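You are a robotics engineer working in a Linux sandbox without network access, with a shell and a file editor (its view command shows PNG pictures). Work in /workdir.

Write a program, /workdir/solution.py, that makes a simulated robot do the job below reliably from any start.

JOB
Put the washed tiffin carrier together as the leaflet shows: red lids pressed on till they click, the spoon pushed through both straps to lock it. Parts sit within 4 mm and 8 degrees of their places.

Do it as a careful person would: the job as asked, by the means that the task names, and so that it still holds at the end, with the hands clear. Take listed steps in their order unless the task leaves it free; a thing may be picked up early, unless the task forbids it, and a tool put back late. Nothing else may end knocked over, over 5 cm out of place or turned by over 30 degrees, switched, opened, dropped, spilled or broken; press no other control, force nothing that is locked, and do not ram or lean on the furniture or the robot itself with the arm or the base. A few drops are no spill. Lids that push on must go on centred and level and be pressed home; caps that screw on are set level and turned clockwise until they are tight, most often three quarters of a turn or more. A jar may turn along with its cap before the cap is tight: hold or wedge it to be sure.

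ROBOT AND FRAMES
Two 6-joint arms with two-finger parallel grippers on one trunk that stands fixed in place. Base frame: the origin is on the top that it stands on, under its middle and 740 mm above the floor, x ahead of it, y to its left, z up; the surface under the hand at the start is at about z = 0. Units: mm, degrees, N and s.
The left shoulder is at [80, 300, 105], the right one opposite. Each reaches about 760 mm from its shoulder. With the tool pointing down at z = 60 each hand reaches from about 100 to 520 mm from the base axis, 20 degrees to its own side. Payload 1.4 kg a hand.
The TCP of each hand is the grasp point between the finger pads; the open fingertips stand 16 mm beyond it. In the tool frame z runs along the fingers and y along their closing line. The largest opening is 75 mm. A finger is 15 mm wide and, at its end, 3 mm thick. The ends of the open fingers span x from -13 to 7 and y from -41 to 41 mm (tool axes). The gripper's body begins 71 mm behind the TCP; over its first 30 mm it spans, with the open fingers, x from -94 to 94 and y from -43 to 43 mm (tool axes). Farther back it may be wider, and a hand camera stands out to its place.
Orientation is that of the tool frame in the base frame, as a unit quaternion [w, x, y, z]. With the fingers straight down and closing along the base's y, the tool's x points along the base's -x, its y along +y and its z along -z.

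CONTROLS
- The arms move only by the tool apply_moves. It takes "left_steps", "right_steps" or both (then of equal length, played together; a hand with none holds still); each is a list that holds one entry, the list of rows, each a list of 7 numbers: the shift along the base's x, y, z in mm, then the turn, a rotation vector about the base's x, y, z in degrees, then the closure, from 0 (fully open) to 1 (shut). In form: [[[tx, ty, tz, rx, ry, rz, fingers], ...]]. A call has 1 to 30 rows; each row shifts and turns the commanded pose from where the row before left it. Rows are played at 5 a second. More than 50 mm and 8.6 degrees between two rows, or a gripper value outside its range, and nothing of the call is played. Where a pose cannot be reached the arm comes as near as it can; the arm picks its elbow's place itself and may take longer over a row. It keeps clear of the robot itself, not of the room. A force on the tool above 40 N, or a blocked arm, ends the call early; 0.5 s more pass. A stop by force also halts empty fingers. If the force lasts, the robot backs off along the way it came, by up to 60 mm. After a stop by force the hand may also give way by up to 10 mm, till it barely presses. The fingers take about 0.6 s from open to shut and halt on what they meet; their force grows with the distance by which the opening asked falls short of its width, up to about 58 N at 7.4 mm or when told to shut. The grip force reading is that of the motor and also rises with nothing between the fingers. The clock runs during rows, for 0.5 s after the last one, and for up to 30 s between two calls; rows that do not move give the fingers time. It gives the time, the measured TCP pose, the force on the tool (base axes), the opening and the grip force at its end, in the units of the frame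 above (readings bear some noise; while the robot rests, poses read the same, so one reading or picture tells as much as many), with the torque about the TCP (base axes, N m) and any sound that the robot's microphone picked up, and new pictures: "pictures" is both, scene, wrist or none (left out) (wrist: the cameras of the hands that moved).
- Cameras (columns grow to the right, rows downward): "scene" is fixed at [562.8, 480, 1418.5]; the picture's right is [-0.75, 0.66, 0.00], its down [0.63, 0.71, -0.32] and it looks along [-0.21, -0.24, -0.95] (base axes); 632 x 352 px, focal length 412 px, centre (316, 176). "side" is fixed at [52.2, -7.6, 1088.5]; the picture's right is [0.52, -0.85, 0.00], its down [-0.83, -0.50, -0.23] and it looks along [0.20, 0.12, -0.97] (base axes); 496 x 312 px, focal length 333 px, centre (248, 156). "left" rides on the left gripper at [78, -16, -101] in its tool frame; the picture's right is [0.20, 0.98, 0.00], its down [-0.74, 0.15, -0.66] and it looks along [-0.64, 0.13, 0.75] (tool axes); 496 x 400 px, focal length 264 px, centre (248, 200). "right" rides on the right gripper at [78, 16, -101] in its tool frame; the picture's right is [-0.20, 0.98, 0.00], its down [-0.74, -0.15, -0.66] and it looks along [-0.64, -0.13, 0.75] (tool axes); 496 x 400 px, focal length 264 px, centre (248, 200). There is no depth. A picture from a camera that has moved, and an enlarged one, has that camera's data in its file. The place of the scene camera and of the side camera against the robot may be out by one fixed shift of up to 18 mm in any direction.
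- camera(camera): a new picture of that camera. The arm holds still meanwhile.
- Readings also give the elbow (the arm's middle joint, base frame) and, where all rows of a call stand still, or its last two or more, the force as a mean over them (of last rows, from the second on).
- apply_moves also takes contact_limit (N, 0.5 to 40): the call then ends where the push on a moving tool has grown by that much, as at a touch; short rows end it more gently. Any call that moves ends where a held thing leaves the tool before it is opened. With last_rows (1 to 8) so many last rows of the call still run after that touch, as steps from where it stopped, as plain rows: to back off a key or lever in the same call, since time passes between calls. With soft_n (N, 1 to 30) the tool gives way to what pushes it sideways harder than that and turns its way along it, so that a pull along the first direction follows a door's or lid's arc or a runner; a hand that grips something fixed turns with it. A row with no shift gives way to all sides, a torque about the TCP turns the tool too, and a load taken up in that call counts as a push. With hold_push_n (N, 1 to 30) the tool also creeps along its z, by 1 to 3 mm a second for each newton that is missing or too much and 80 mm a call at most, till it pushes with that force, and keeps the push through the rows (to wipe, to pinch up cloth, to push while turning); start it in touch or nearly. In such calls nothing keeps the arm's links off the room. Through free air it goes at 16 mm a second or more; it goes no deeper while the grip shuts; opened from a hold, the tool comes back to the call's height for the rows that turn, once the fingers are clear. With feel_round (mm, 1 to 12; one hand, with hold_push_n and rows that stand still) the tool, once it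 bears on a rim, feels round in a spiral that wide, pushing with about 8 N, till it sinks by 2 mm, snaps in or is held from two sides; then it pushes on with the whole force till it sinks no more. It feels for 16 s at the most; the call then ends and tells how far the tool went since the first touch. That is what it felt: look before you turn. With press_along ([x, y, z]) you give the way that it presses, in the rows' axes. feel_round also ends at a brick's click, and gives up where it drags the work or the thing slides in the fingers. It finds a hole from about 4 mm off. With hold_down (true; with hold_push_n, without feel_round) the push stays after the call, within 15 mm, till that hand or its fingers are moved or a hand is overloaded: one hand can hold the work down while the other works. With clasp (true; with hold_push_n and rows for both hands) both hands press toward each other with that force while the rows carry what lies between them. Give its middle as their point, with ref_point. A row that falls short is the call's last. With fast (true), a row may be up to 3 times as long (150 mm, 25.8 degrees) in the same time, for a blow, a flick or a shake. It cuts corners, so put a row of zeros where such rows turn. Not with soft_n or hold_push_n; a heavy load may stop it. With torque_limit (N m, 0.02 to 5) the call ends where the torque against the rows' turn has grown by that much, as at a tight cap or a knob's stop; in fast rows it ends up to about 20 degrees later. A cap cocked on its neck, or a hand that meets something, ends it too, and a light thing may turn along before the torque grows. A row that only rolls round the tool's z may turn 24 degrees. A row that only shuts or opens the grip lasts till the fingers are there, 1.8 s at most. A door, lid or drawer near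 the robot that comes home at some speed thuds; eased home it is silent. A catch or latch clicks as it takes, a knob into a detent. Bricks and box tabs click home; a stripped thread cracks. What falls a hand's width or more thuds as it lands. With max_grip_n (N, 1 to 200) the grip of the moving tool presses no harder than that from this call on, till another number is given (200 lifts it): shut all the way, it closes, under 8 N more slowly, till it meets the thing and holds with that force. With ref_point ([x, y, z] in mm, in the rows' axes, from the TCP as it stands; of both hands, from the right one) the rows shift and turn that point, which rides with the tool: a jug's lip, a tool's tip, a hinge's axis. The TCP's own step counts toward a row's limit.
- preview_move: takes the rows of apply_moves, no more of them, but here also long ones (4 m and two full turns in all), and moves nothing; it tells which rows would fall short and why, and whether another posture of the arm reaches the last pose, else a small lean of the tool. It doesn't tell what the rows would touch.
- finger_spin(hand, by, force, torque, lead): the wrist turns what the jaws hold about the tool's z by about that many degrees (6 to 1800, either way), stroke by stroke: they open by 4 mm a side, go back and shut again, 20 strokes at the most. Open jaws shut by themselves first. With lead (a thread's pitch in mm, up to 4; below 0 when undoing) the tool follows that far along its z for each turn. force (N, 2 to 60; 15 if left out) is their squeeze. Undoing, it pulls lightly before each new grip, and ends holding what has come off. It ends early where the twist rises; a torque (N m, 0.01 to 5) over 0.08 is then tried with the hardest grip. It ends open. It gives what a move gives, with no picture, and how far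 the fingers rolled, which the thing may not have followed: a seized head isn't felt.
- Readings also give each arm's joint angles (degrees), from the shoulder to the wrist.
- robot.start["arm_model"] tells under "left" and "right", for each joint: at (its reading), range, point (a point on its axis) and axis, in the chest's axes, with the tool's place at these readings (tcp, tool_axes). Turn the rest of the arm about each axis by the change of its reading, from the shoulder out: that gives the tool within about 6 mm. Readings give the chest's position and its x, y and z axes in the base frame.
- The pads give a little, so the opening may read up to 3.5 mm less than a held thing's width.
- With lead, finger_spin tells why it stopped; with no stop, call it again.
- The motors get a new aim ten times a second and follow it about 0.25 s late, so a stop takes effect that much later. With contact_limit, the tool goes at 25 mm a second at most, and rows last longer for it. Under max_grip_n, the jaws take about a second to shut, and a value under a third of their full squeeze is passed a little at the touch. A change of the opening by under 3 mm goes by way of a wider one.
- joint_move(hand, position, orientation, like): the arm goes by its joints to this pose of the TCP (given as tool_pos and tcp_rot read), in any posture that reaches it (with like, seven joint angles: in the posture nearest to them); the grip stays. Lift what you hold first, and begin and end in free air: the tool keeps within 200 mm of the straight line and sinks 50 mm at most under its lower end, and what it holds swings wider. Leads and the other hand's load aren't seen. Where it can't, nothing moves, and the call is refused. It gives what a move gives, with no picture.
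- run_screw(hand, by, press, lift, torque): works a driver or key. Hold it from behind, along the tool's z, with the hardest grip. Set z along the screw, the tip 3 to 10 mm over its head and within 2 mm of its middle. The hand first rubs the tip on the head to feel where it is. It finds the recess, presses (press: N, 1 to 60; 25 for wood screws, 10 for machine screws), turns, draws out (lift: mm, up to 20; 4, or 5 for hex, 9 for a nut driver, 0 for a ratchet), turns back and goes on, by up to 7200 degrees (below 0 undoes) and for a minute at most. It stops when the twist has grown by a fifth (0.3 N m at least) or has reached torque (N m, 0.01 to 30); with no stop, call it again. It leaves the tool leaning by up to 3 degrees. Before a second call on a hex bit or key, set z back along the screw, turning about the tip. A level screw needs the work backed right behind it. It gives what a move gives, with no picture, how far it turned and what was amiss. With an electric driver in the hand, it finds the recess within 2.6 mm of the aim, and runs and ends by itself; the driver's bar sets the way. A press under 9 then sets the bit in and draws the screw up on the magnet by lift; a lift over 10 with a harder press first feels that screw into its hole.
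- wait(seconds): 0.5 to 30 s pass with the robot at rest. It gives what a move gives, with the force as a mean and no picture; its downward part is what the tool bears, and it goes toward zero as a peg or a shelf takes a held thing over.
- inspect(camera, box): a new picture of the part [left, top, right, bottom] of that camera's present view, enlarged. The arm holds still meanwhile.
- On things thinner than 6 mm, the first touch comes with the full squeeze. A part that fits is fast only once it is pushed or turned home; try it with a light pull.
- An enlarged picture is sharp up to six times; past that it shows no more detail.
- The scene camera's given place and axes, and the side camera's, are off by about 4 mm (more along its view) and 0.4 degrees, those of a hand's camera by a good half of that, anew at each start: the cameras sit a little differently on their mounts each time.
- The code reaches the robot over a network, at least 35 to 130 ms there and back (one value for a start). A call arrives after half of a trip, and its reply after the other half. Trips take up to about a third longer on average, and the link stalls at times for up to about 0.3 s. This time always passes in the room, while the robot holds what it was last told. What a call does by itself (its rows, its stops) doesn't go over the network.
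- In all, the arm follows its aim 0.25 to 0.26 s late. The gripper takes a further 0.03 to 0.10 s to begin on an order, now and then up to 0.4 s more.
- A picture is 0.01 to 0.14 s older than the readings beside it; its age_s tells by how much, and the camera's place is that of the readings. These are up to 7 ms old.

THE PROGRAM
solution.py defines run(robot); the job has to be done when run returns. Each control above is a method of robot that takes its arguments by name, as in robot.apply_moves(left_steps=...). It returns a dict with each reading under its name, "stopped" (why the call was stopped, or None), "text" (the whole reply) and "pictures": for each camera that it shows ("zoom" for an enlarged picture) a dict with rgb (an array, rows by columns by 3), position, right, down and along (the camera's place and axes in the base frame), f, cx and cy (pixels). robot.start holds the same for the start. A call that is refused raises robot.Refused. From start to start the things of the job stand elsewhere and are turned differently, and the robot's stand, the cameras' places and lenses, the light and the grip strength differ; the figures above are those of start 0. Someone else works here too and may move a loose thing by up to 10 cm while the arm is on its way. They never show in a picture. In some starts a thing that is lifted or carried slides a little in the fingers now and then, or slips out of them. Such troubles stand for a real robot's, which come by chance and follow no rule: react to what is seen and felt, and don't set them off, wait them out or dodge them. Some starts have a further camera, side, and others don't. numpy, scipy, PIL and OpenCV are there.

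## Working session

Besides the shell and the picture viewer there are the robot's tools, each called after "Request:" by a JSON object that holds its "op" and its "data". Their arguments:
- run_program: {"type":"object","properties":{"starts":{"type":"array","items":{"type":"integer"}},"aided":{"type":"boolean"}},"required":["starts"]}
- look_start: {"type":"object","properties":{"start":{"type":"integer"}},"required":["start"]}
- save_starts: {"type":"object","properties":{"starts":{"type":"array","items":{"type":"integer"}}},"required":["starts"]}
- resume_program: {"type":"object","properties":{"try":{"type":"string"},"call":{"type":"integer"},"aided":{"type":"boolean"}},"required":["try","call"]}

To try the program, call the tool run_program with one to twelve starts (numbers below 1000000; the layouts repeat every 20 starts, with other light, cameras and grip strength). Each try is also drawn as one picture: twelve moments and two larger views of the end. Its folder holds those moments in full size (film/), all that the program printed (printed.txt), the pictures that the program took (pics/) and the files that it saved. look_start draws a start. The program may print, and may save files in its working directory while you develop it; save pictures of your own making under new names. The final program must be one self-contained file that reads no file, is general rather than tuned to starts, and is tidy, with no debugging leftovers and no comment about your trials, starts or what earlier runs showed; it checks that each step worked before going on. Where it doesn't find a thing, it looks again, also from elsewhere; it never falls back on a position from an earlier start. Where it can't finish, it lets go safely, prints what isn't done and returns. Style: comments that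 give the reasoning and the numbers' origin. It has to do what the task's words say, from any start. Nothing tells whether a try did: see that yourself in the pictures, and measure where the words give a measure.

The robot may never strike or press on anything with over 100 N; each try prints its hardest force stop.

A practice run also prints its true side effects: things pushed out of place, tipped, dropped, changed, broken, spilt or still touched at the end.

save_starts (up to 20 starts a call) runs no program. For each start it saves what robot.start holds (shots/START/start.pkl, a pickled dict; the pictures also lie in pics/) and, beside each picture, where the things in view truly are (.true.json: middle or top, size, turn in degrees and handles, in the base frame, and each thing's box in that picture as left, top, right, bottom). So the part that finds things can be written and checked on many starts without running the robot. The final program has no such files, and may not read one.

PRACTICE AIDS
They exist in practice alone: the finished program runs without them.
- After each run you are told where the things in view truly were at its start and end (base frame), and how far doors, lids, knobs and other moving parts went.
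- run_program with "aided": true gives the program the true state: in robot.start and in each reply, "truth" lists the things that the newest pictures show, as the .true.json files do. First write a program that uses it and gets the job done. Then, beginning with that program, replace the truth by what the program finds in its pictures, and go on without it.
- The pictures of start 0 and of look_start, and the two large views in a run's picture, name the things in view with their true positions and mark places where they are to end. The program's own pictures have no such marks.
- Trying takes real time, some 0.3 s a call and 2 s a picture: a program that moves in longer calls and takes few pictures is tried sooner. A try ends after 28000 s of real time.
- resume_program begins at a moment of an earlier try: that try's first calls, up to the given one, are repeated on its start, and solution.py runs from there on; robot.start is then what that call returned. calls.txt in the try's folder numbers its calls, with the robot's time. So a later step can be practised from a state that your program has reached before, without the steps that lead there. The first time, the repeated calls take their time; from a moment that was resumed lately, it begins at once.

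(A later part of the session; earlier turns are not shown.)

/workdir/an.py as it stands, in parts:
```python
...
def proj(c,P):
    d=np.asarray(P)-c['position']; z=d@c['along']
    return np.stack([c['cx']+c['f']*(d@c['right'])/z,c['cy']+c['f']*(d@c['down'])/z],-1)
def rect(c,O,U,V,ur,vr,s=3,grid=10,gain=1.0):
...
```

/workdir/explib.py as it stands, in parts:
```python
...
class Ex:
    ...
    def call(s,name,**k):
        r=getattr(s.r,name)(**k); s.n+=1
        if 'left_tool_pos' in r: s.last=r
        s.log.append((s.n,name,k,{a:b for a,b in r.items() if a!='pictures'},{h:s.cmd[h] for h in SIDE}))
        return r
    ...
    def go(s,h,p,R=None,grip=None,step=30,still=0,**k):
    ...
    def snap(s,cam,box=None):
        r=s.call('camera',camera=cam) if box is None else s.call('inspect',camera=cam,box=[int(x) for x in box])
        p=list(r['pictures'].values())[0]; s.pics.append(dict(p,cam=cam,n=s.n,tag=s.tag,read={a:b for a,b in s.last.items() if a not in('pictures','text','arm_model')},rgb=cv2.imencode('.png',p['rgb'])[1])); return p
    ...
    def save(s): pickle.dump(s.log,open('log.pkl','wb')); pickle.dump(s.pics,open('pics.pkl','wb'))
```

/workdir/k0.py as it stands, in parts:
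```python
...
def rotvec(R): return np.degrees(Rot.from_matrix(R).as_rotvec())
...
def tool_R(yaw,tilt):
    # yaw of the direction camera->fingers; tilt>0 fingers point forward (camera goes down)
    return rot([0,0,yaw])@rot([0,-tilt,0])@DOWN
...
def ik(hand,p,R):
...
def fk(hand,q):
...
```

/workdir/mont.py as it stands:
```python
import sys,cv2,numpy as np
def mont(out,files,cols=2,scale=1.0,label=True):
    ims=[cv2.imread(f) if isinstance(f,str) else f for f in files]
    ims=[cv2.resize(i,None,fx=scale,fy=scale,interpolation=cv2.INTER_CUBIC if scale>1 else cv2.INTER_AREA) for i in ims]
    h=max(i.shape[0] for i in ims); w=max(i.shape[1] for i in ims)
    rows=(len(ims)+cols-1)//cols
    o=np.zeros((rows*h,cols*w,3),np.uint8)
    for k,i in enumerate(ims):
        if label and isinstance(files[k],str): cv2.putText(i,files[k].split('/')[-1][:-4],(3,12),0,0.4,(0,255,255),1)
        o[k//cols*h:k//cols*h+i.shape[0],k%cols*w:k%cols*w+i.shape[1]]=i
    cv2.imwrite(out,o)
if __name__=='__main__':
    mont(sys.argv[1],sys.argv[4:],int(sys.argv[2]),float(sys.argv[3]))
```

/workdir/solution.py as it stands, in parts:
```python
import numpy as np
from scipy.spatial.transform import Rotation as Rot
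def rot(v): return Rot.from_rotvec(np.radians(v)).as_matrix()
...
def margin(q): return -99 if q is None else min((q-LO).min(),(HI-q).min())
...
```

View /workdir/tmp/a.png

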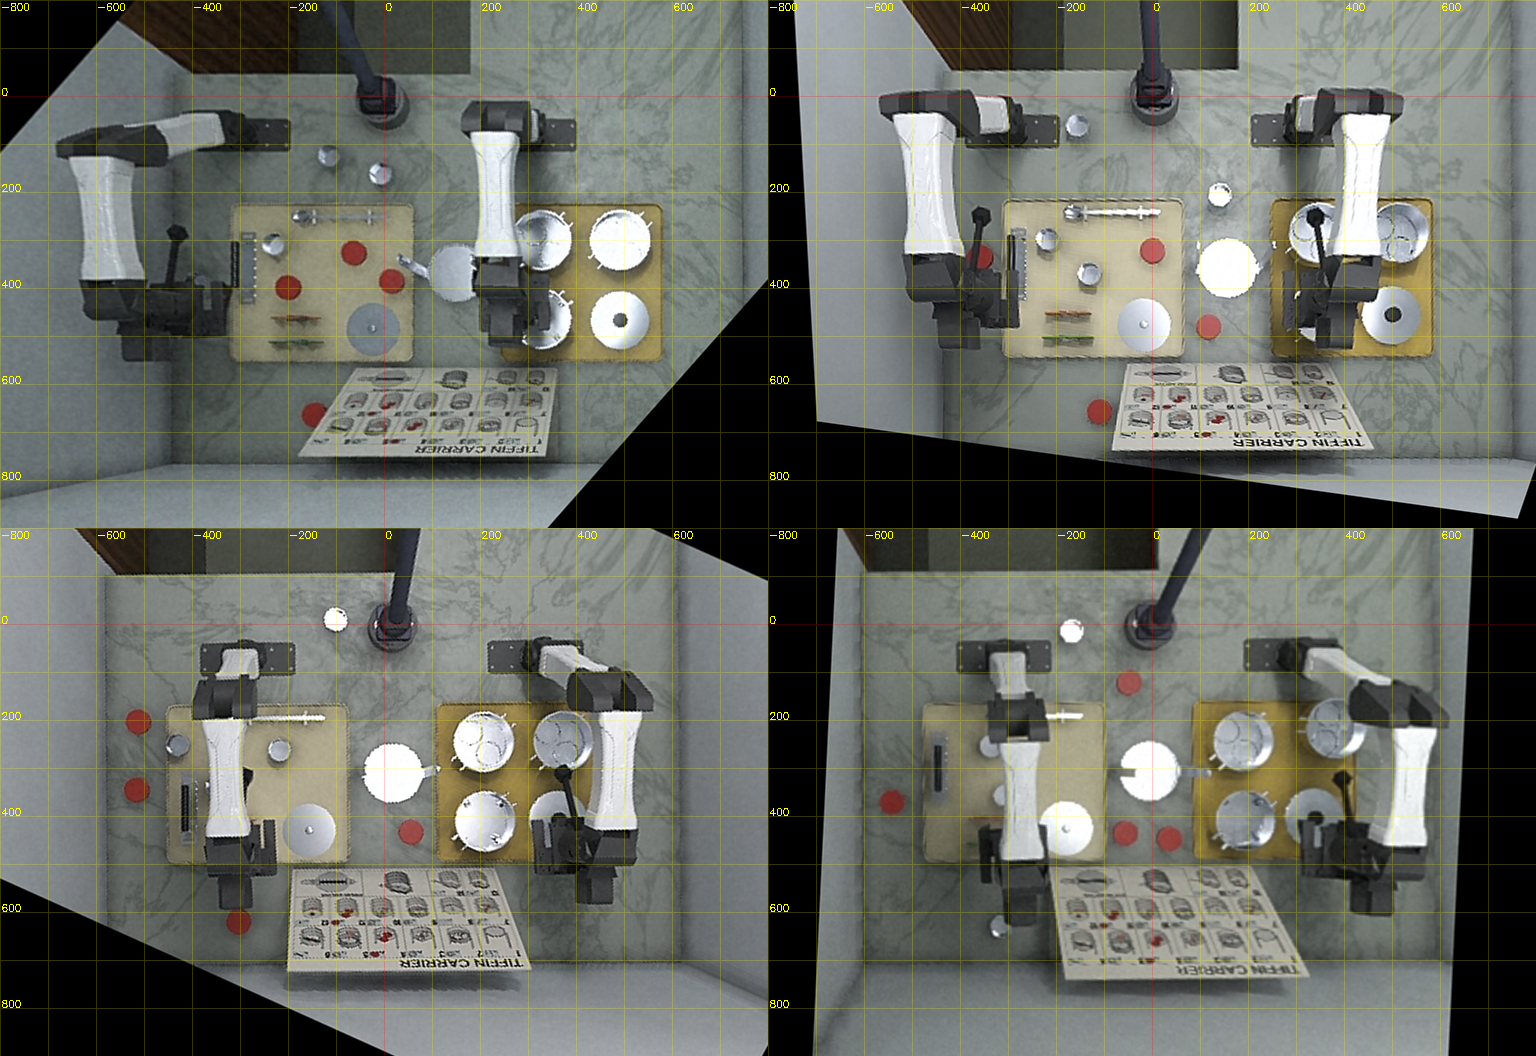

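```bash
cd /workdir; mkdir -p src
cat > src/a_geometry.py <<'EOF'
import itertools

import cv2
import numpy as np
from scipy.spatial.transform import Rotation

# ======================================================================================
# Poses (4 x 4 matrices) and the arms' kinematics
# ======================================================================================


def rotation(vector):
    return Rotation.from_rotvec(np.radians(vector)).as_matrix()


def rotation_vector(matrix):
    return np.degrees(Rotation.from_matrix(matrix[..., :3, :3]).as_rotvec())


def pose(place=(0, 0, 0), turn=(0, 0, 0)):
    """A pose from a place and a rotation vector (or a rotation matrix)."""
    result = np.eye(4)
    result[:3, :3] = turn if np.ndim(turn) == 2 else rotation(turn)
    result[:3, 3] = place
    return result


def upright(x, y, z, yaw=0.0):
    return pose((x, y, z), (0, 0, yaw))


def shifted(frame, shift):
    """The pose moved along the axes of the frame that it is given in."""
    result = frame.copy()
    result[..., :3, 3] += shift
    return result


def nudged(frame, step):
    """The pose after a small step (shift, rotation vector) in its own axes."""
    return frame @ pose(step[:3], step[3:])


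def step_between(a, b):
    """The step that nudges pose a into pose b."""
    relative = inverse(a) @ b
    return np.concatenate([relative[:3, 3], rotation_vector(relative)])


def inverse(frame):
    return np.linalg.inv(frame)


def carry(frame, points):
    """Points given in the axes of a pose (or of a stack of poses), in the outer axes."""
    points = np.asarray(points, float)
    if frame.ndim == 2:
        return points @ frame[:3, :3].T + frame[:3, 3]
    return points @ np.swapaxes(frame[..., :3, :3], -1, -2) + frame[..., None, :3, 3]


def yaw_of(frame):
    return np.degrees(np.arctan2(frame[1, 0], frame[0, 0]))


def lean_of(frame):
    return np.degrees(np.arccos(np.clip(frame[2, 2], -1, 1)))


def wrapped(angle, period=360.0):
    return (angle + period / 2) % period - period / 2


def unit(vectors):
    vectors = np.asarray(vectors, float)
    return vectors / (np.linalg.norm(vectors, axis=-1, keepdims=True) + 1e-12)


def norm(vectors):
    return np.linalg.norm(vectors, axis=-1)
EOF
cat > src/c_vision.py <<'EOF'

# ======================================================================================
# Pictures, and fitting a part's edges to them
# ======================================================================================


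class Picture:
    """One picture with its lens data; `frame` is the camera's pose as the robot reads it."""

    BINS = 12  # edge directions told apart in the coarse search

    def __init__(self, data):
        self.rgb = np.ascontiguousarray(data["rgb"])
        self.height, self.width = self.rgb.shape[:2]
        self.f = float(data["f"])
        self.centre = np.array([data["cx"], data["cy"]]) - 0.5  # pixel middles are at n + 0.5
        axes = np.stack([data["right"], data["down"], data["along"]], axis=1)
        self.frame = pose(data["position"], Rotation.from_matrix(axes).as_matrix())
        self._slopes = None
        self._nearness = {}

    def pixels(self, points):
        """Where points, given in the camera's axes, show."""
        return self.centre + self.f * points[..., :2] / np.maximum(points[..., 2:], 1.0)

    def inside(self, pixels, border=3):
        return ((pixels >= border) & (pixels < np.array([self.width, self.height]) - border)).all(-1)

    @staticmethod
    def sample(image, pixels):
        flat = pixels.reshape(-1, pixels.shape[-2], 2).astype(np.float32)
        values = cv2.remap(image, flat, None, cv2.INTER_LINEAR, borderMode=cv2.BORDER_REPLICATE)
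        return values.reshape(pixels.shape[:-1] + image.shape[2:])

    @property
    def slopes(self):
        """Colour slopes along columns and rows, in units of the picture's own grain."""
        if self._slopes is None:
            # The root evens out the contrast of edges in dark and in bright places.
            smooth = cv2.GaussianBlur(np.sqrt(self.rgb.astype(np.float32) + 8), (0, 0), 0.8)
            dx = cv2.Scharr(smooth, -1, 1, 0) / 32
            dy = cv2.Scharr(smooth, -1, 0, 1) / 32
            grain = np.percentile(norm(dx[::3, ::3]) + norm(dy[::3, ::3]), 35) / 2
            scale = 1 / np.clip(grain, 0.035, 0.08)
            self._slopes = dx * scale, dy * scale
        return self._slopes

    def nearness(self, reach):
        """For each edge direction, a map that is 1 on such edges and fades over `reach` pixels."""
        if "distance" not in self._nearness:
            dx, dy = self.slopes
            xx, yy, xy = (dx * dx).sum(2), (dy * dy).sum(2), (dx * dy).sum(2)
            angle = 0.5 * np.arctan2(2 * xy, xx - yy)
            strength = np.sqrt(np.hypot(xx - yy, 2 * xy))
            edges = cv2.Canny((strength * np.cos(angle) * 20).astype(np.int16),
                              (strength * np.sin(angle) * 20).astype(np.int16), 45, 90, L2gradient=True) > 0
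            maps = []
            for k in range(self.BINS):
                alike = np.abs(wrapped(np.degrees(angle) - 180 * k / self.BINS, 180)) < 16
                maps.append(cv2.distanceTransform((~(edges & alike)).astype(np.uint8), cv2.DIST_L2, 3))
            self._nearness["distance"] = np.minimum(np.stack(maps), 1e3)
        if reach not in self._nearness:
            self._nearness[reach] = 1 / (1 + (self._nearness["distance"] / reach) ** 2)
        return self._nearness[reach]


class Outline:
    """The edge points of a shape that a camera can see, as they fall in a picture."""

    def __init__(self, picture, shape, in_camera, blockers=()):
        eye = inverse(in_camera)[:3, 3]
        points, tangents, labels = shape.edges_seen_from(eye)
        seen = carry(in_camera, points)
        keep = picture.inside(picture.pixels(seen)) & (seen[:, 2] > 20)
        for solid, solid_in_camera in blockers:
            back = inverse(solid_in_camera)
            keep[keep] = ~solid.hides(carry(back, seen[keep]), back[:3, 3])
        points, seen, self.labels = points[keep], seen[keep], labels[keep]
        self.count = len(points)
        self.pixels = picture.pixels(seen)
        # How a point's pixel moves when the point moves along the shape's own axes.
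        lens = np.zeros((self.count, 2, 3))
        lens[:, 0, 0] = lens[:, 1, 1] = 1
        lens[:, :, 2] = -seen[:, :2] / seen[:, 2:]
        lens = (lens * (picture.f / seen[:, 2])[:, None, None]) @ in_camera[:3, :3]
        along = unit(np.einsum("nij,nj->ni", lens, tangents[keep]))
        self.normals = np.stack([-along[:, 1], along[:, 0]], axis=1)
        swing = np.radians(np.cross(np.eye(3)[None], points[:, None]))
        self.motion = np.concatenate([lens, lens @ np.swapaxes(swing, 1, 2)], axis=2)
        self.across = np.einsum("ni,nij->nj", self.normals, self.motion)
        self.points = points

    def bins(self):
        angle = np.degrees(np.arctan2(self.normals[:, 1], self.normals[:, 0]))
        return np.round(angle * Picture.BINS / 180).astype(int) % Picture.BINS

    def edges_nearby(self, picture, reach):
        """Across each point: the offsets (pixels) of the picture's edges and how clear they are."""
        offsets = np.arange(-reach, reach + 0.25, 0.5)
        spots = self.pixels[:, None] + offsets[None, :, None] * self.normals[:, None]
        nx, ny = self.normals[:, None, :1], self.normals[:, None, 1:]
        along = np.stack([-self.normals[:, 1], self.normals[:, 0]], axis=1)[:, None]
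        dx, dy = (sum(picture.sample(slope, spots + k * along) for k in (-1.5, 0, 1.5)) / 3
                  for slope in picture.slopes)
        across, sideways = norm(dx * nx + dy * ny), norm(dy * nx - dx * ny)
        before, here, after = across[:, :-2], across[:, 1:-1], across[:, 2:]
        peak = (here > before) & (here >= after) & (here > 2 * sideways[:, 1:-1]) & (here > 1.6)
        vertex = 0.25 * (before - after) / np.minimum(before - 2 * here + after, -1e-6)
        return offsets[1:-1] + np.clip(vertex, -0.5, 0.5), peak * here ** 2 / (here ** 2 + 16)


class Fit:
    """A shape's pose in a camera's axes, how sure it is, and how much of the outline backs it."""

    def __init__(self, in_camera, information, matched, labels):
        self.in_camera, self.information = in_camera, information
        self.matched, self.labels = matched, labels
        self.count = len(matched)
        self.support = float(matched.mean()) if self.count else 0.0

    def support_of(self, label):
        chosen = self.labels == label
        return float(self.matched[chosen].mean()) if chosen.sum() >= 4 else 0.0


def search_pose(picture, shape, guess, covariance, blockers=(), keep=4):
    """The few poses within the uncertainty of a guess whose outlines lie best on the edges.

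    A swarm of poses is drawn from the uncertainty and scored on blurred edge maps; the best
    breed the next, narrower swarm, which is scored on sharper maps.
    """
    outline = Outline(picture, shape, guess, blockers)
    if outline.count < 12:
        return []
    chosen = np.linspace(0, outline.count - 1, min(outline.count, 140)).astype(int)
    points, bins = outline.points[chosen].astype(np.float32), outline.bins()[chosen]
    values, vectors = np.linalg.eigh(covariance)
    root = vectors * np.sqrt(np.maximum(values, 1e-12))
    effect = outline.across[chosen] @ root  # pixels across the edges for each sigma
    gains, ways = np.linalg.eigh(effect.T @ effect / len(chosen))
    gains = np.sqrt(np.maximum(gains, 1e-9))
    rng = np.random.default_rng(0)

    def scores(swarm, reach):
        steps = swarm @ root.T
        frames = np.zeros((len(swarm), 4, 4), np.float32)
        frames[:, :3, :3], frames[:, :3, 3], frames[:, 3, 3] = rotation(steps[:, 3:]), steps[:, :3], 1
        pixels = np.rint(picture.pixels(carry(guess @ frames, points))).astype(int)
        near = picture.nearness(reach)[bins, np.clip(pixels[..., 1], 0, picture.height - 1),
                                       np.clip(pixels[..., 0], 0, picture.width - 1)]
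        return near.mean(axis=1) - 0.004 * (swarm ** 2).sum(axis=1)

    def best_apart(swarm, score, spacing, count):
        spots, picked = swarm @ ways * gains, []
        score = score.copy()
        while len(picked) < count and np.isfinite(score).any():
            picked.append(int(np.argmax(score)))
            score[norm(spots - spots[picked[-1]]) < spacing] = -np.inf
        return swarm[picked]

    reaches = [r for r in (10, 5, 2.5) if r < gains.max() / 1.5] + [1.2]
    swarm = rng.normal(size=(3000, 6)) * 1.3
    swarm[0] = 0
    for reach in reaches:
        for share in (1.0, 0.5):
            parents = best_apart(swarm, scores(swarm, reach), share * reach, 16)
            spread = np.minimum(0.6 * share * reach / gains, 0.7)
            swarm = np.repeat(parents, 50, axis=0)
            swarm += (rng.normal(size=swarm.shape) * spread) @ ways.T * (np.arange(len(swarm)) % 50 > 0)[:, None]
    return [nudged(guess, root @ best) for best in best_apart(swarm, scores(swarm, 1.2), 1.5, keep)]


def refine_pose(picture, shape, start, guess, covariance, blockers=()):
    """Least squares on the distances between outline and edges; far or faint edges count less."""
    prior = np.linalg.inv(covariance)
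    current, fit = start, None
    for sigma in (2.0, 1.2, 0.8):
        outline = Outline(picture, shape, current, blockers)
        if outline.count < 12:
            return None
        offsets, clarity = outline.edges_nearby(picture, 3 * sigma + 1)
        away, step = step_between(guess, current), np.zeros(6)
        for _ in range(4):
            misfit = offsets - (outline.across @ step)[:, None]
            likely = clarity * np.exp(-0.5 * (misfit / sigma) ** 2)
            likely /= likely.sum(axis=1, keepdims=True) + 0.12
            # Neighbouring points share their errors: some 40 of them are independent, each to 0.5 pixel.
            weight = min(1.0, 40 / outline.count) / 0.5 ** 2
            information = weight * (outline.across.T * likely.sum(axis=1)) @ outline.across
            pull = weight * outline.across.T @ (likely * offsets).sum(axis=1)
            step = np.linalg.solve(information + prior, pull - prior @ away)
        current = nudged(current, step)
        misfit = offsets - (outline.across @ step)[:, None]
        matched = np.minimum((clarity * np.exp(-0.5 * (misfit / 1.0) ** 2)).max(axis=1) / 0.6, 1)
        fit = Fit(current, information, matched, outline.labels)
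    fit.surprise = float(step_between(guess, current) @ prior @ step_between(guess, current))
    fit.score = fit.support - 0.004 * fit.surprise
    return fit


def fit_pose(picture, shape, guess, covariance, blockers=()):
    """The best fit of a shape near a guess of its pose in the camera's axes, or None."""
    starts = search_pose(picture, shape, guess, covariance, blockers)
    fits = [refine_pose(picture, shape, start, guess, covariance, blockers) for start in starts]
    return max((fit for fit in fits if fit), key=lambda fit: fit.score, default=None)
EOF
cat > src/b_shapes0.py <<'EOF'

# ======================================================================================
# Shapes: the edges that a part shows, and the solids that hide things behind them
# ======================================================================================


class Tube:
    """A thin upright wall, closed below if it has a floor and above if it has a roof."""

    def __init__(self, radius, low, high, floor=False, roof=False, at=(0, 0)):
        self.radius, self.low, self.high, self.at = radius, low, high, np.array([*at, 0.0])
        self.levels = [level for level, closed in ((low, floor), (high, roof)) if closed]

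    def hides(self, points, eye):
        start = points - self.at
        ray = unit(eye - points)
        a = (ray[:, :2] ** 2).sum(1) + 1e-9
        b = (start[:, :2] * ray[:, :2]).sum(1)
        square = b * b - a * ((start[:, :2] ** 2).sum(1) - self.radius ** 2)
        hidden = np.zeros(len(points), bool)
        length = norm(eye - points)
        for sign in (-1, 1):
            reach = (-b + sign * np.sqrt(np.maximum(square, 0))) / a
            level = start[:, 2] + reach * ray[:, 2]
            hidden |= (square > 0) & (reach > 0.3) & (reach < length) & (level > self.low) & (level < self.high)
        for level in self.levels:
            reach = (level - start[:, 2]) / np.where(np.abs(ray[:, 2]) < 1e-6, 1e-6, ray[:, 2])
            spot = start[:, :2] + reach[:, None] * ray[:, :2]
            hidden |= (reach > 0.3) & (reach < length) & (norm(spot) < self.radius)
        return hidden


class Hull:
    """The convex solid round some corner points, grown by a margin."""

    def __init__(self, corners, margin=0.0):
        planes = np.unique(ConvexHull(corners).equations.round(6), axis=0)
        self.normals, self.offsets = planes[:, :3], planes[:, 3] - margin

    def hides(self, points, eye):
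        near = points @ self.normals.T + self.offsets
        far = eye @ self.normals.T + self.offsets
        share = near / np.where(np.abs(near - far) < 1e-9, 1e-9, near - far)
        enter = np.where(near > far, share, -np.inf).max(axis=1)
        leave = np.where(near <= far, share, np.inf).min(axis=1)
        return np.maximum(enter, 0) < np.minimum(leave, 1)


def corners(xs, ys, zs):
    return np.array(list(itertools.product(xs, ys, zs)), float)


class Shape:
    """Edge points with their tangents and labels, and the solids of a part, in its own axes."""

    def __init__(self):
        self.points, self.tangents = np.zeros((0, 3)), np.zeros((0, 3))
        self.labels = np.zeros(0, "U8")
        self.solids, self.flanks = [], []

    def _add(self, points, tangents, label):
        self.points = np.vstack([self.points, points])
        self.tangents = np.vstack([self.tangents, tangents])
        self.labels = np.append(self.labels, [label] * len(points))
        return self

    def circle(self, radius, z, label, at=(0, 0), spacing=3.0):
        angle = np.linspace(0, 2 * np.pi, int(2 * np.pi * radius / spacing), endpoint=False)
        ring = np.stack([np.cos(angle), np.sin(angle), 0 * angle], axis=1)
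        return self._add(ring * radius + [*at, z], np.cross([0, 0, 1], ring), label)

    def line(self, *ends, label, spacing=3.0):
        for a, b in zip(np.array(ends, float), np.array(ends[1:], float)):
            count = max(1, round(norm(b - a) / spacing))
            share = (np.arange(count)[:, None] + 0.5) / count
            self._add(a + share * (b - a), np.tile(unit(b - a), (count, 1)), label)
        return self

    def block(self, xs, ys, zs, label, spacing=3.0, shortest=4.0):
        """A box with those of its edges that are long enough to be seen as lines."""
        for a, b in itertools.combinations(corners(xs, ys, zs), 2):
            if (a != b).sum() == 1 and norm(b - a) >= shortest:
                self.line(a, b, label=label, spacing=spacing)
        return self.solid(Hull(corners(xs, ys, zs), -0.15))

    def flank(self, a, b, radius, label, spacing=3.0):
        """The two outlines of a round bar from a to b; where they lie depends on the eye."""
        self.flanks.append((np.array(a, float), np.array(b, float), radius, label, spacing))
        return self

    def solid(self, *solids):
        self.solids += solids
        return self

    def include(self, other, frame=np.eye(4)):
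        """Take in the edges and solids of another shape that stands at this pose."""
        self.points = np.vstack([self.points, carry(frame, other.points)])
        self.tangents = np.vstack([self.tangents, other.tangents @ frame[:3, :3].T])
        self.labels = np.append(self.labels, other.labels)
        self.flanks += [(carry(frame, a), carry(frame, b), *rest) for a, b, *rest in other.flanks]
        return self.solid(Placed(other, frame))

    def hides(self, points, eye):
        hidden = np.zeros(len(points), bool)
        for solid in self.solids:
            hidden[~hidden] = solid.hides(points[~hidden], eye)
        return hidden

    def edges_seen_from(self, eye):
        seen = Shape()._add(self.points, self.tangents, "")
        seen.labels = self.labels
        for a, b, radius, label, spacing in self.flanks:
            axis = unit(b - a)
            toward = (eye - a) - axis * ((eye - a) @ axis)
            share = radius / max(norm(toward), 1.01 * radius)
            for side in (-1, 1):
                out = radius * (share * unit(toward) + side * np.sqrt(1 - share ** 2) * np.cross(axis, unit(toward)))
                seen.line(a + out, b + out, label=label, spacing=spacing)
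        keep = ~self.hides(seen.points, eye)
        return seen.points[keep], seen.tangents[keep], seen.labels[keep]


class Placed:
    """A solid that stands at a pose."""

    def __init__(self, solid, frame):
        self.inner, self.back = solid, inverse(frame)

    def hides(self, points, eye):
        return self.inner.hides(carry(self.back, points), carry(self.back, eye))
EOF
sed -i 's/^from scipy.spatial.transform import Rotation/from scipy.spatial import ConvexHull\nfrom scipy.spatial.transform import Rotation/' src/a_geometry.py
cat > vt.py <<'EOF'
from an import *
import json,time,os
for _f in sorted(glob.glob('/workdir/src/[a-d]_*.py')): exec(compile(open(_f).read(),_f,'exec'))
def loadpic(path):
    d=json.load(open(path+'.json')); d={k:(np.array(v) if isinstance(v,list) else v) for k,v in d.items()}
    d['rgb']=cv2.imread(path+'.png')[:,:,::-1].copy(); return d
def draw(pic,items,s=2,crop=None,gain=1.0):
    im=cv2.resize(np.clip(pic.rgb[:,:,::-1]*gain,0,255).astype(np.uint8),None,fx=s,fy=s,interpolation=cv2.INTER_CUBIC); allp=[]
    for it in items:
        o=Outline(pic,*it[:3]); col=it[3] if len(it)>3 else (0,0,255)
        for p in o.pixels: cv2.circle(im,tuple((((p+.5)*s-.5)*16).round().astype(int).tolist()),10,col,-1,cv2.LINE_AA,4)
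        allp.append(o.pixels)
    if crop is not None:
        a=np.vstack(allp)*s; x0,y0=np.maximum(a.min(0)-crop,0).astype(int); x1,y1=(a.max(0)+crop).astype(int); im=im[y0:y1,x0:x1]
    return im
def cam_in(pic,in_camera):
    T=inverse(in_camera); return dict(rgb=pic.rgb,f=pic.f,cx=pic.centre[0]+.5,cy=pic.centre[1]+.5,position=T[:3,3],right=T[:3,0],down=T[:3,1],along=T[:3,2])
def cov(*s): return np.diag(np.array(s,float)**2)
EOF
python3 - <<'EOF'
from vt import *
P='runs/003_start10/pics/'
out=[];o2=[]
for n,T,H in (('011_zoom',upright(290,330,4,-50),48),('014_zoom',upright(290,330,4,-50),48),('018_zoom',upright(450,330,4,-50),57),('021_zoom',upright(450,330,4,-50),57)):
    pic=Picture(loadpic(P+n)); sh=Shape().circle(60,0,'rim').circle(57.3,0,'rim')
    g=inverse(pic.frame)@T@pose((0,0,H)); t=time.time()
    f=fit_pose(pic,sh,g,cov(8,8,8,3,3,.01))
    print(n,f.support,step_between(g,f.in_camera),time.time()-t, np.sqrt(np.diag(np.linalg.inv(f.information+np.eye(6)*1e-3))))
    out.append(draw(pic,[(sh,f.in_camera,())],1.5))
    o2.append(rect(cam_in(pic,f.in_camera),[0,0,0],[1,0,0],[0,-1,0],(-80,80),(-65,65),4.6))
mont('tmp/a.png',out,2);mont('tmp/b.png',o2,2)
EOF
```

```text
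011_zoom 0.9682080040856339 [ 4.65  6.3  -2.39  1.46 -2.84 -0.  ] 0.20347833633422852 [ 0.16  0.18  0.12  0.42  0.39 31.62]
014_zoom 0.8774350317401659 [ 3.89  6.91  0.88  1.03 -2.34 -0.  ] 0.150421142578125 [ 0.07  0.08  0.21  0.18  0.17 31.62]
018_zoom 0.8256205984790475 [ 4.01  4.97  0.63  0.89 -2.36 -0.  ] 0.16596436500549316 [ 0.08  0.1   0.2   0.16  0.14 31.62]
021_zoom 0.9392770199810558 [ 5.43  5.96  3.46  1.43 -2.25  0.  ] 0.16508936882019043 [ 0.15  0.06  0.18  0.12  0.12 31.62]
```

View /workdir/tmp/a.png

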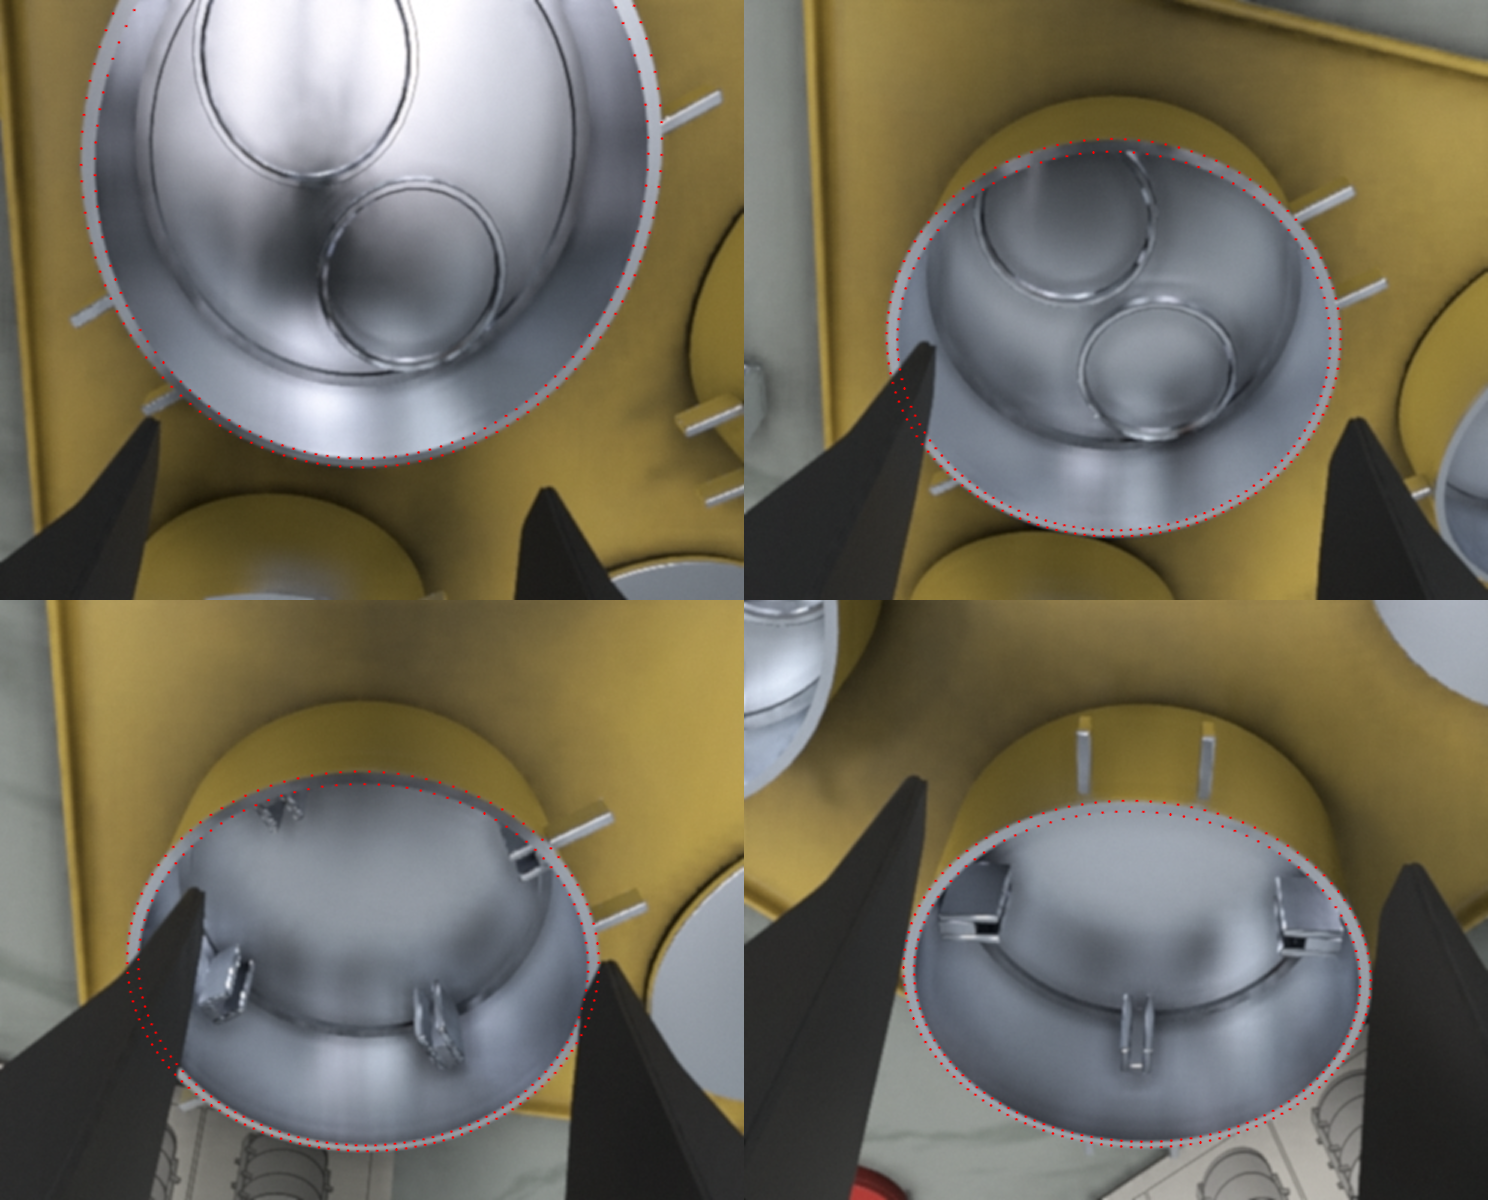

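```bash
cd /workdir; cat > e3.py <<'EOF'
def run(robot):
    e=Ex(robot)
    try:
        t=time.time(); rng=np.random.default_rng(1)
        key=int(abs(robot.start['pictures']['scene']['position'][0])*10)
        e.go('right',[330,-300,140],tool_R(0,0))
        e.go('left',[380,400,150],tool_R(0,10))
        e.tag='cal'; n=0
        while n<26:
            yaw=rng.uniform(-110,110); tilt=rng.uniform(-8,35); z=rng.uniform(120,260)
            R=tool_R(yaw,tilt); tgt=np.array([rng.uniform(300,440),rng.uniform(360,470),50])
            look=R@np.array([-.45,.1,.89]); look/=np.linalg.norm(look)
            cam=R@np.array([78,-16,-101.]); p=tgt-look*min(300,(z+cam[2]-50)/-look[2])-cam; p[2]=z
            q=ik('left',p,R); W=p-44*R[:,0]-166*R[:,2]
            if margin(q)<4 or p[1]<320 or p[1]>600 or p[0]>470 or (p+cam)[1]<280 or (p+cam)[0]<170 or W[0]>520 or W[1]>640 or q[1]<-20: continue
            p0,R0=e.cmd['left']; q0=ik('left',p0,R0)
            if abs(q0[5]-q[5])>120: continue
            m=int(np.ceil(max(np.linalg.norm(p-p0)/35,np.abs(q-q0).sum()/12)))+1
            poses=[(p0,R0)]+[fk('left',q0+(q-q0)*i/m) for i in range(1,m+1)]
            if min(a[0][2] for a in poses)<105 or min(a[0][1] for a in poses)<310: continue
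            rows=[[*(b[0]-a[0]).tolist(),*rotvec(b[1]@a[1].T).tolist(),0] for a,b in zip(poses,poses[1:])]+[[0]*7]
            r=e.call('apply_moves',left_steps=[rows],fast=True); e.cmd['left']=(p,R)
            if r['stopped']: print(r['stopped']); e.cmd['left']=e.pose('left')
            e.tag='cal'; e.snap('left'); n+=1
            if n%3==0:
                amp=np.array([1,-1,1.5,-2,2,3.]); poses=[(p,R)]+[fk('left',q+amp*(-1)**i*(1-i/8)) for i in range(9)]
                rows=[[*(b[0]-a[0]).tolist(),*rotvec(b[1]@a[1].T).tolist(),0] for a,b in zip(poses,poses[1:])]
                e.call('apply_moves',left_steps=[rows],fast=True); e.tag='dith'; e.snap('left')
        print(t,time.time())
    finally: e.save()
EOF
cat k0.py explib.py e3.py > solution.py
```

```text
(no output)
```

Request:
{"op": "run_program", "data": {"starts": [0,1,6,13]}}

```text
start 0: the program ran to its end; ended at 103 s after 70 calls; force stops 0; side effects: none; picture: runs/005_start0/film.png
truly, at the start (base frame, mm): tiffin frame middle [350.0, 150.0, 92.0], turned -90.0 degrees; two-well tin middle [290.0, 330.0, 28.0], turned -50.0 degrees; pickle pot middle [149.0, -2.0, 15.0], turned -73.0 degrees; pickle pot middle [112.0, -107.0, 15.0], turned 62.0 degrees; two-well tin middle [290.0, 490.0, 28.0], turned -50.0 degrees; pickle pot middle [374.0, -381.0, 15.0], turned -99.0 degrees; pickle pot middle [295.0, -219.0, 19.0], turned -90.0 degrees; deep grooved tin middle [450.0, 330.0, 33.0], turned -50.0 degrees; long divider middle [495.0, -180.0, 18.0], turned -90.0 degrees; short divider middle [445.0, -180.0, 18.0], turned -90.0 degrees; flat inner lid middle [468.0, -25.0, 11.0], turned -90.0 degrees; black-knobbed lid middle [450.0, 490.0, 15.0], turned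 -90.0 degrees; carrying handle middle [340.0, -287.0, 32.0], turned 0.0 degrees; locking spoon middle [235.0, -90.0, 14.0], turned -90.0 degrees; pickle pot lid middle [368.0, 15.0, 9.0], turned -90.0 degrees; pickle pot lid middle [309.0, -64.0, 9.0], turned 92.0 degrees
truly, at the end (base frame, mm): tiffin frame middle [350.0, 150.0, 92.0], turned -90.0 degrees; two-well tin middle [290.0, 330.0, 28.0], turned -50.0 degrees; pickle pot middle [149.0, -2.0, 15.0], turned -73.0 degrees; pickle pot middle [112.0, -107.0, 15.0], turned 62.0 degrees; two-well tin middle [290.0, 490.0, 28.0], turned -50.0 degrees; pickle pot middle [374.0, -381.0, 15.0], turned -99.0 degrees; pickle pot middle [295.0, -219.0, 19.0], turned -90.0 degrees; deep grooved tin middle [450.0, 330.0, 33.0], turned -50.0 degrees; long divider middle [495.0, -180.0, 18.0], turned -90.0 degrees; short divider middle [445.0, -180.0, 18.0], turned -90.0 degrees; flat inner lid middle [468.0, -25.0, 11.0], turned -90.0 degrees; black-knobbed lid middle [450.0, 490.0, 15.0], turned -90.0 degrees; carrying handle middle [340.0, -287.0, 32.0], turned 0.0 degrees; locking spoon middle [235.0, -90.0, 14.0], turned -90.0 degrees; pickle pot lid middle [368.0, 15.0, 9.0], turned -90.0 degrees; pickle pot lid middle [309.0, -64.0, 9.0], turned 92.0 degrees
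1798030423.3244393 1798030534.192096

start 1: the program ran to its end; ended at 99 s after 70 calls; force stops 0; side effects: none; picture: runs/005_start1/film.png
truly, at the start (base frame, mm): tiffin frame middle [350.0, 150.0, 92.0], turned -90.0 degrees; two-well tin middle [290.0, 330.0, 28.0], turned -50.0 degrees; pickle pot middle [246.0, 113.0, 15.0], turned 122.0 degrees; pickle pot middle [72.0, 89.0, 15.0], turned -161.0 degrees; two-well tin middle [290.0, 490.0, 28.0], turned -50.0 degrees; pickle pot middle [295.0, -141.0, 19.0], turned -90.0 degrees; pickle pot middle [212.0, -373.0, 15.0], turned 88.0 degrees; deep grooved tin middle [450.0, 330.0, 33.0], turned -50.0 degrees; long divider middle [495.0, -180.0, 18.0], turned -90.0 degrees; short divider middle [445.0, -180.0, 18.0], turned -90.0 degrees; flat inner lid middle [629.0, -222.0, 7.0], turned 123.0 degrees; black-knobbed lid middle [450.0, 490.0, 15.0], turned -90.0 degrees; carrying handle middle [340.0, -287.0, 32.0], turned 0.0 degrees; locking spoon middle [235.0, -90.0, 14.0], turned -90.0 degrees; pickle pot lid middle [368.0, 15.0, 9.0], turned -90.0 degrees; pickle pot lid middle [161.0, 118.0, 5.0], turned -108.0 degrees
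truly, at the end (base frame, mm): tiffin frame middle [350.0, 150.0, 92.0], turned -90.0 degrees; two-well tin middle [290.0, 330.0, 28.0], turned -50.0 degrees; pickle pot middle [246.0, 113.0, 15.0], turned 122.0 degrees; pickle pot middle [72.0, 89.0, 15.0], turned -161.0 degrees; two-well tin middle [290.0, 490.0, 28.0], turned -50.0 degrees; pickle pot middle [295.0, -141.0, 19.0], turned -90.0 degrees; pickle pot middle [212.0, -373.0, 15.0], turned 88.0 degrees; deep grooved tin middle [450.0, 330.0, 33.0], turned -50.0 degrees; long divider middle [495.0, -180.0, 18.0], turned -90.0 degrees; short divider middle [445.0, -180.0, 18.0], turned -90.0 degrees; flat inner lid middle [629.0, -222.0, 7.0], turned 123.0 degrees; black-knobbed lid middle [450.0, 490.0, 15.0], turned -90.0 degrees; carrying handle middle [340.0, -287.0, 32.0], turned 0.0 degrees; locking spoon middle [235.0, -90.0, 14.0], turned -90.0 degrees; pickle pot lid middle [368.0, 15.0, 9.0], turned -90.0 degrees; pickle pot lid middle [161.0, 118.0, 5.0], turned -108.0 degrees
1798030423.3479772 1798030528.9640822

start 6: the program ran to its end; ended at 102 s after 70 calls; force stops 0; side effects: none; picture: runs/005_start6/film.png
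truly, at the start (base frame, mm): tiffin frame middle [350.0, 150.0, 92.0], turned -90.0 degrees; two-well tin middle [290.0, 330.0, 28.0], turned -50.0 degrees; pickle pot middle [382.0, -149.0, 19.0], turned 89.0 degrees; pickle pot middle [212.0, 179.0, 15.0], turned 25.0 degrees; two-well tin middle [290.0, 490.0, 28.0], turned -50.0 degrees; pickle pot middle [106.0, 63.0, 15.0], turned 37.0 degrees; pickle pot middle [136.0, -34.0, 15.0], turned -17.0 degrees; deep grooved tin middle [450.0, 330.0, 33.0], turned -50.0 degrees; long divider middle [495.0, -180.0, 18.0], turned -90.0 degrees; short divider middle [445.0, -180.0, 18.0], turned -90.0 degrees; flat inner lid middle [468.0, -25.0, 11.0], turned -90.0 degrees; black-knobbed lid middle [450.0, 490.0, 15.0], turned -90.0 degrees; carrying handle middle [297.0, -384.0, 28.0], turned 20.0 degrees; locking spoon middle [235.0, -90.0, 14.0], turned -90.0 degrees; pickle pot lid middle [368.0, 15.0, 9.0], turned -90.0 degrees; pickle pot lid middle [339.0, -68.0, 9.0], turned 13.0 degrees
truly, at the end (base frame, mm): tiffin frame middle [350.0, 150.0, 92.0], turned -90.0 degrees; two-well tin middle [290.0, 330.0, 28.0], turned -50.0 degrees; pickle pot middle [382.0, -149.0, 19.0], turned 89.0 degrees; pickle pot middle [212.0, 179.0, 15.0], turned 25.0 degrees; two-well tin middle [290.0, 490.0, 28.0], turned -50.0 degrees; pickle pot middle [106.0, 63.0, 15.0], turned 37.0 degrees; pickle pot middle [136.0, -34.0, 15.0], turned -17.0 degrees; deep grooved tin middle [450.0, 330.0, 33.0], turned -50.0 degrees; long divider middle [495.0, -180.0, 18.0], turned -90.0 degrees; short divider middle [445.0, -180.0, 18.0], turned -90.0 degrees; flat inner lid middle [468.0, -25.0, 11.0], turned -90.0 degrees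; black-knobbed lid middle [450.0, 490.0, 15.0], turned -90.0 degrees; carrying handle middle [297.0, -384.0, 28.0], turned 20.0 degrees; locking spoon middle [235.0, -90.0, 14.0], turned -90.0 degrees; pickle pot lid middle [368.0, 15.0, 9.0], turned -90.0 degrees; pickle pot lid middle [339.0, -68.0, 9.0], turned 13.0 degrees
1798030423.3547187 1798030534.095248

start 13: the program ran to its end; ended at 102 s after 70 calls; force stops 0; side effects: none; picture: runs/005_start13/film.png
truly, at the start (base frame, mm): tiffin frame middle [350.0, 150.0, 92.0], turned -90.0 degrees; two-well tin middle [290.0, 330.0, 28.0], turned -50.0 degrees; pickle pot middle [318.0, -228.0, 19.0], turned 66.0 degrees; pickle pot middle [456.0, -279.0, 19.0], turned -14.0 degrees; two-well tin middle [290.0, 490.0, 28.0], turned -50.0 degrees; pickle pot middle [102.0, -139.0, 15.0], turned -89.0 degrees; pickle pot middle [294.0, -368.0, 15.0], turned -177.0 degrees; deep grooved tin middle [450.0, 330.0, 33.0], turned -50.0 degrees; long divider middle [495.0, -180.0, 18.0], turned -90.0 degrees; short divider middle [445.0, -180.0, 18.0], turned -90.0 degrees; flat inner lid middle [468.0, -25.0, 11.0], turned -90.0 degrees; black-knobbed lid middle [450.0, 490.0, 15.0], turned -90.0 degrees; carrying handle middle [340.0, -287.0, 32.0], turned 0.0 degrees; locking spoon middle [235.0, -90.0, 14.0], turned -90.0 degrees; pickle pot lid middle [337.0, -80.0, 9.0], turned 46.0 degrees; pickle pot lid middle [599.0, -136.0, 5.0], turned 174.0 degrees
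truly, at the end (base frame, mm): tiffin frame middle [350.0, 150.0, 92.0], turned -90.0 degrees; two-well tin middle [290.0, 330.0, 28.0], turned -50.0 degrees; pickle pot middle [318.0, -228.0, 19.0], turned 66.0 degrees; pickle pot middle [456.0, -279.0, 19.0], turned -14.0 degrees; two-well tin middle [290.0, 490.0, 28.0], turned -50.0 degrees; pickle pot middle [102.0, -139.0, 15.0], turned -89.0 degrees; pickle pot middle [294.0, -368.0, 15.0], turned -177.0 degrees; deep grooved tin middle [450.0, 330.0, 33.0], turned -50.0 degrees; long divider middle [495.0, -180.0, 18.0], turned -90.0 degrees; short divider middle [445.0, -180.0, 18.0], turned -90.0 degrees; flat inner lid middle [468.0, -25.0, 11.0], turned -90.0 degrees; black-knobbed lid middle [450.0, 490.0, 15.0], turned -90.0 degrees; carrying handle middle [340.0, -287.0, 32.0], turned 0.0 degrees; locking spoon middle [235.0, -90.0, 14.0], turned -90.0 degrees; pickle pot lid middle [337.0, -80.0, 9.0], turned 46.0 degrees; pickle pot lid middle [599.0, -136.0, 5.0], turned 174.0 degrees
1798030423.5309412 1798030534.708078
```

```bash
cd /workdir; ls runs; tail -n 3 runs/00[5-8]*/printed.txt
```

```text
002_start11
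003_start10
004_start10
005_start0
005_start1
005_start13
005_start6
==> runs/005_start0/printed.txt <==
1798030423.3244393 1798030534.192096

==> runs/005_start1/printed.txt <==
1798030423.3479772 1798030528.9640822

==> runs/005_start13/printed.txt <==
1798030423.5309412 1798030534.708078

==> runs/005_start6/printed.txt <==
1798030423.3547187 1798030534.095248
```

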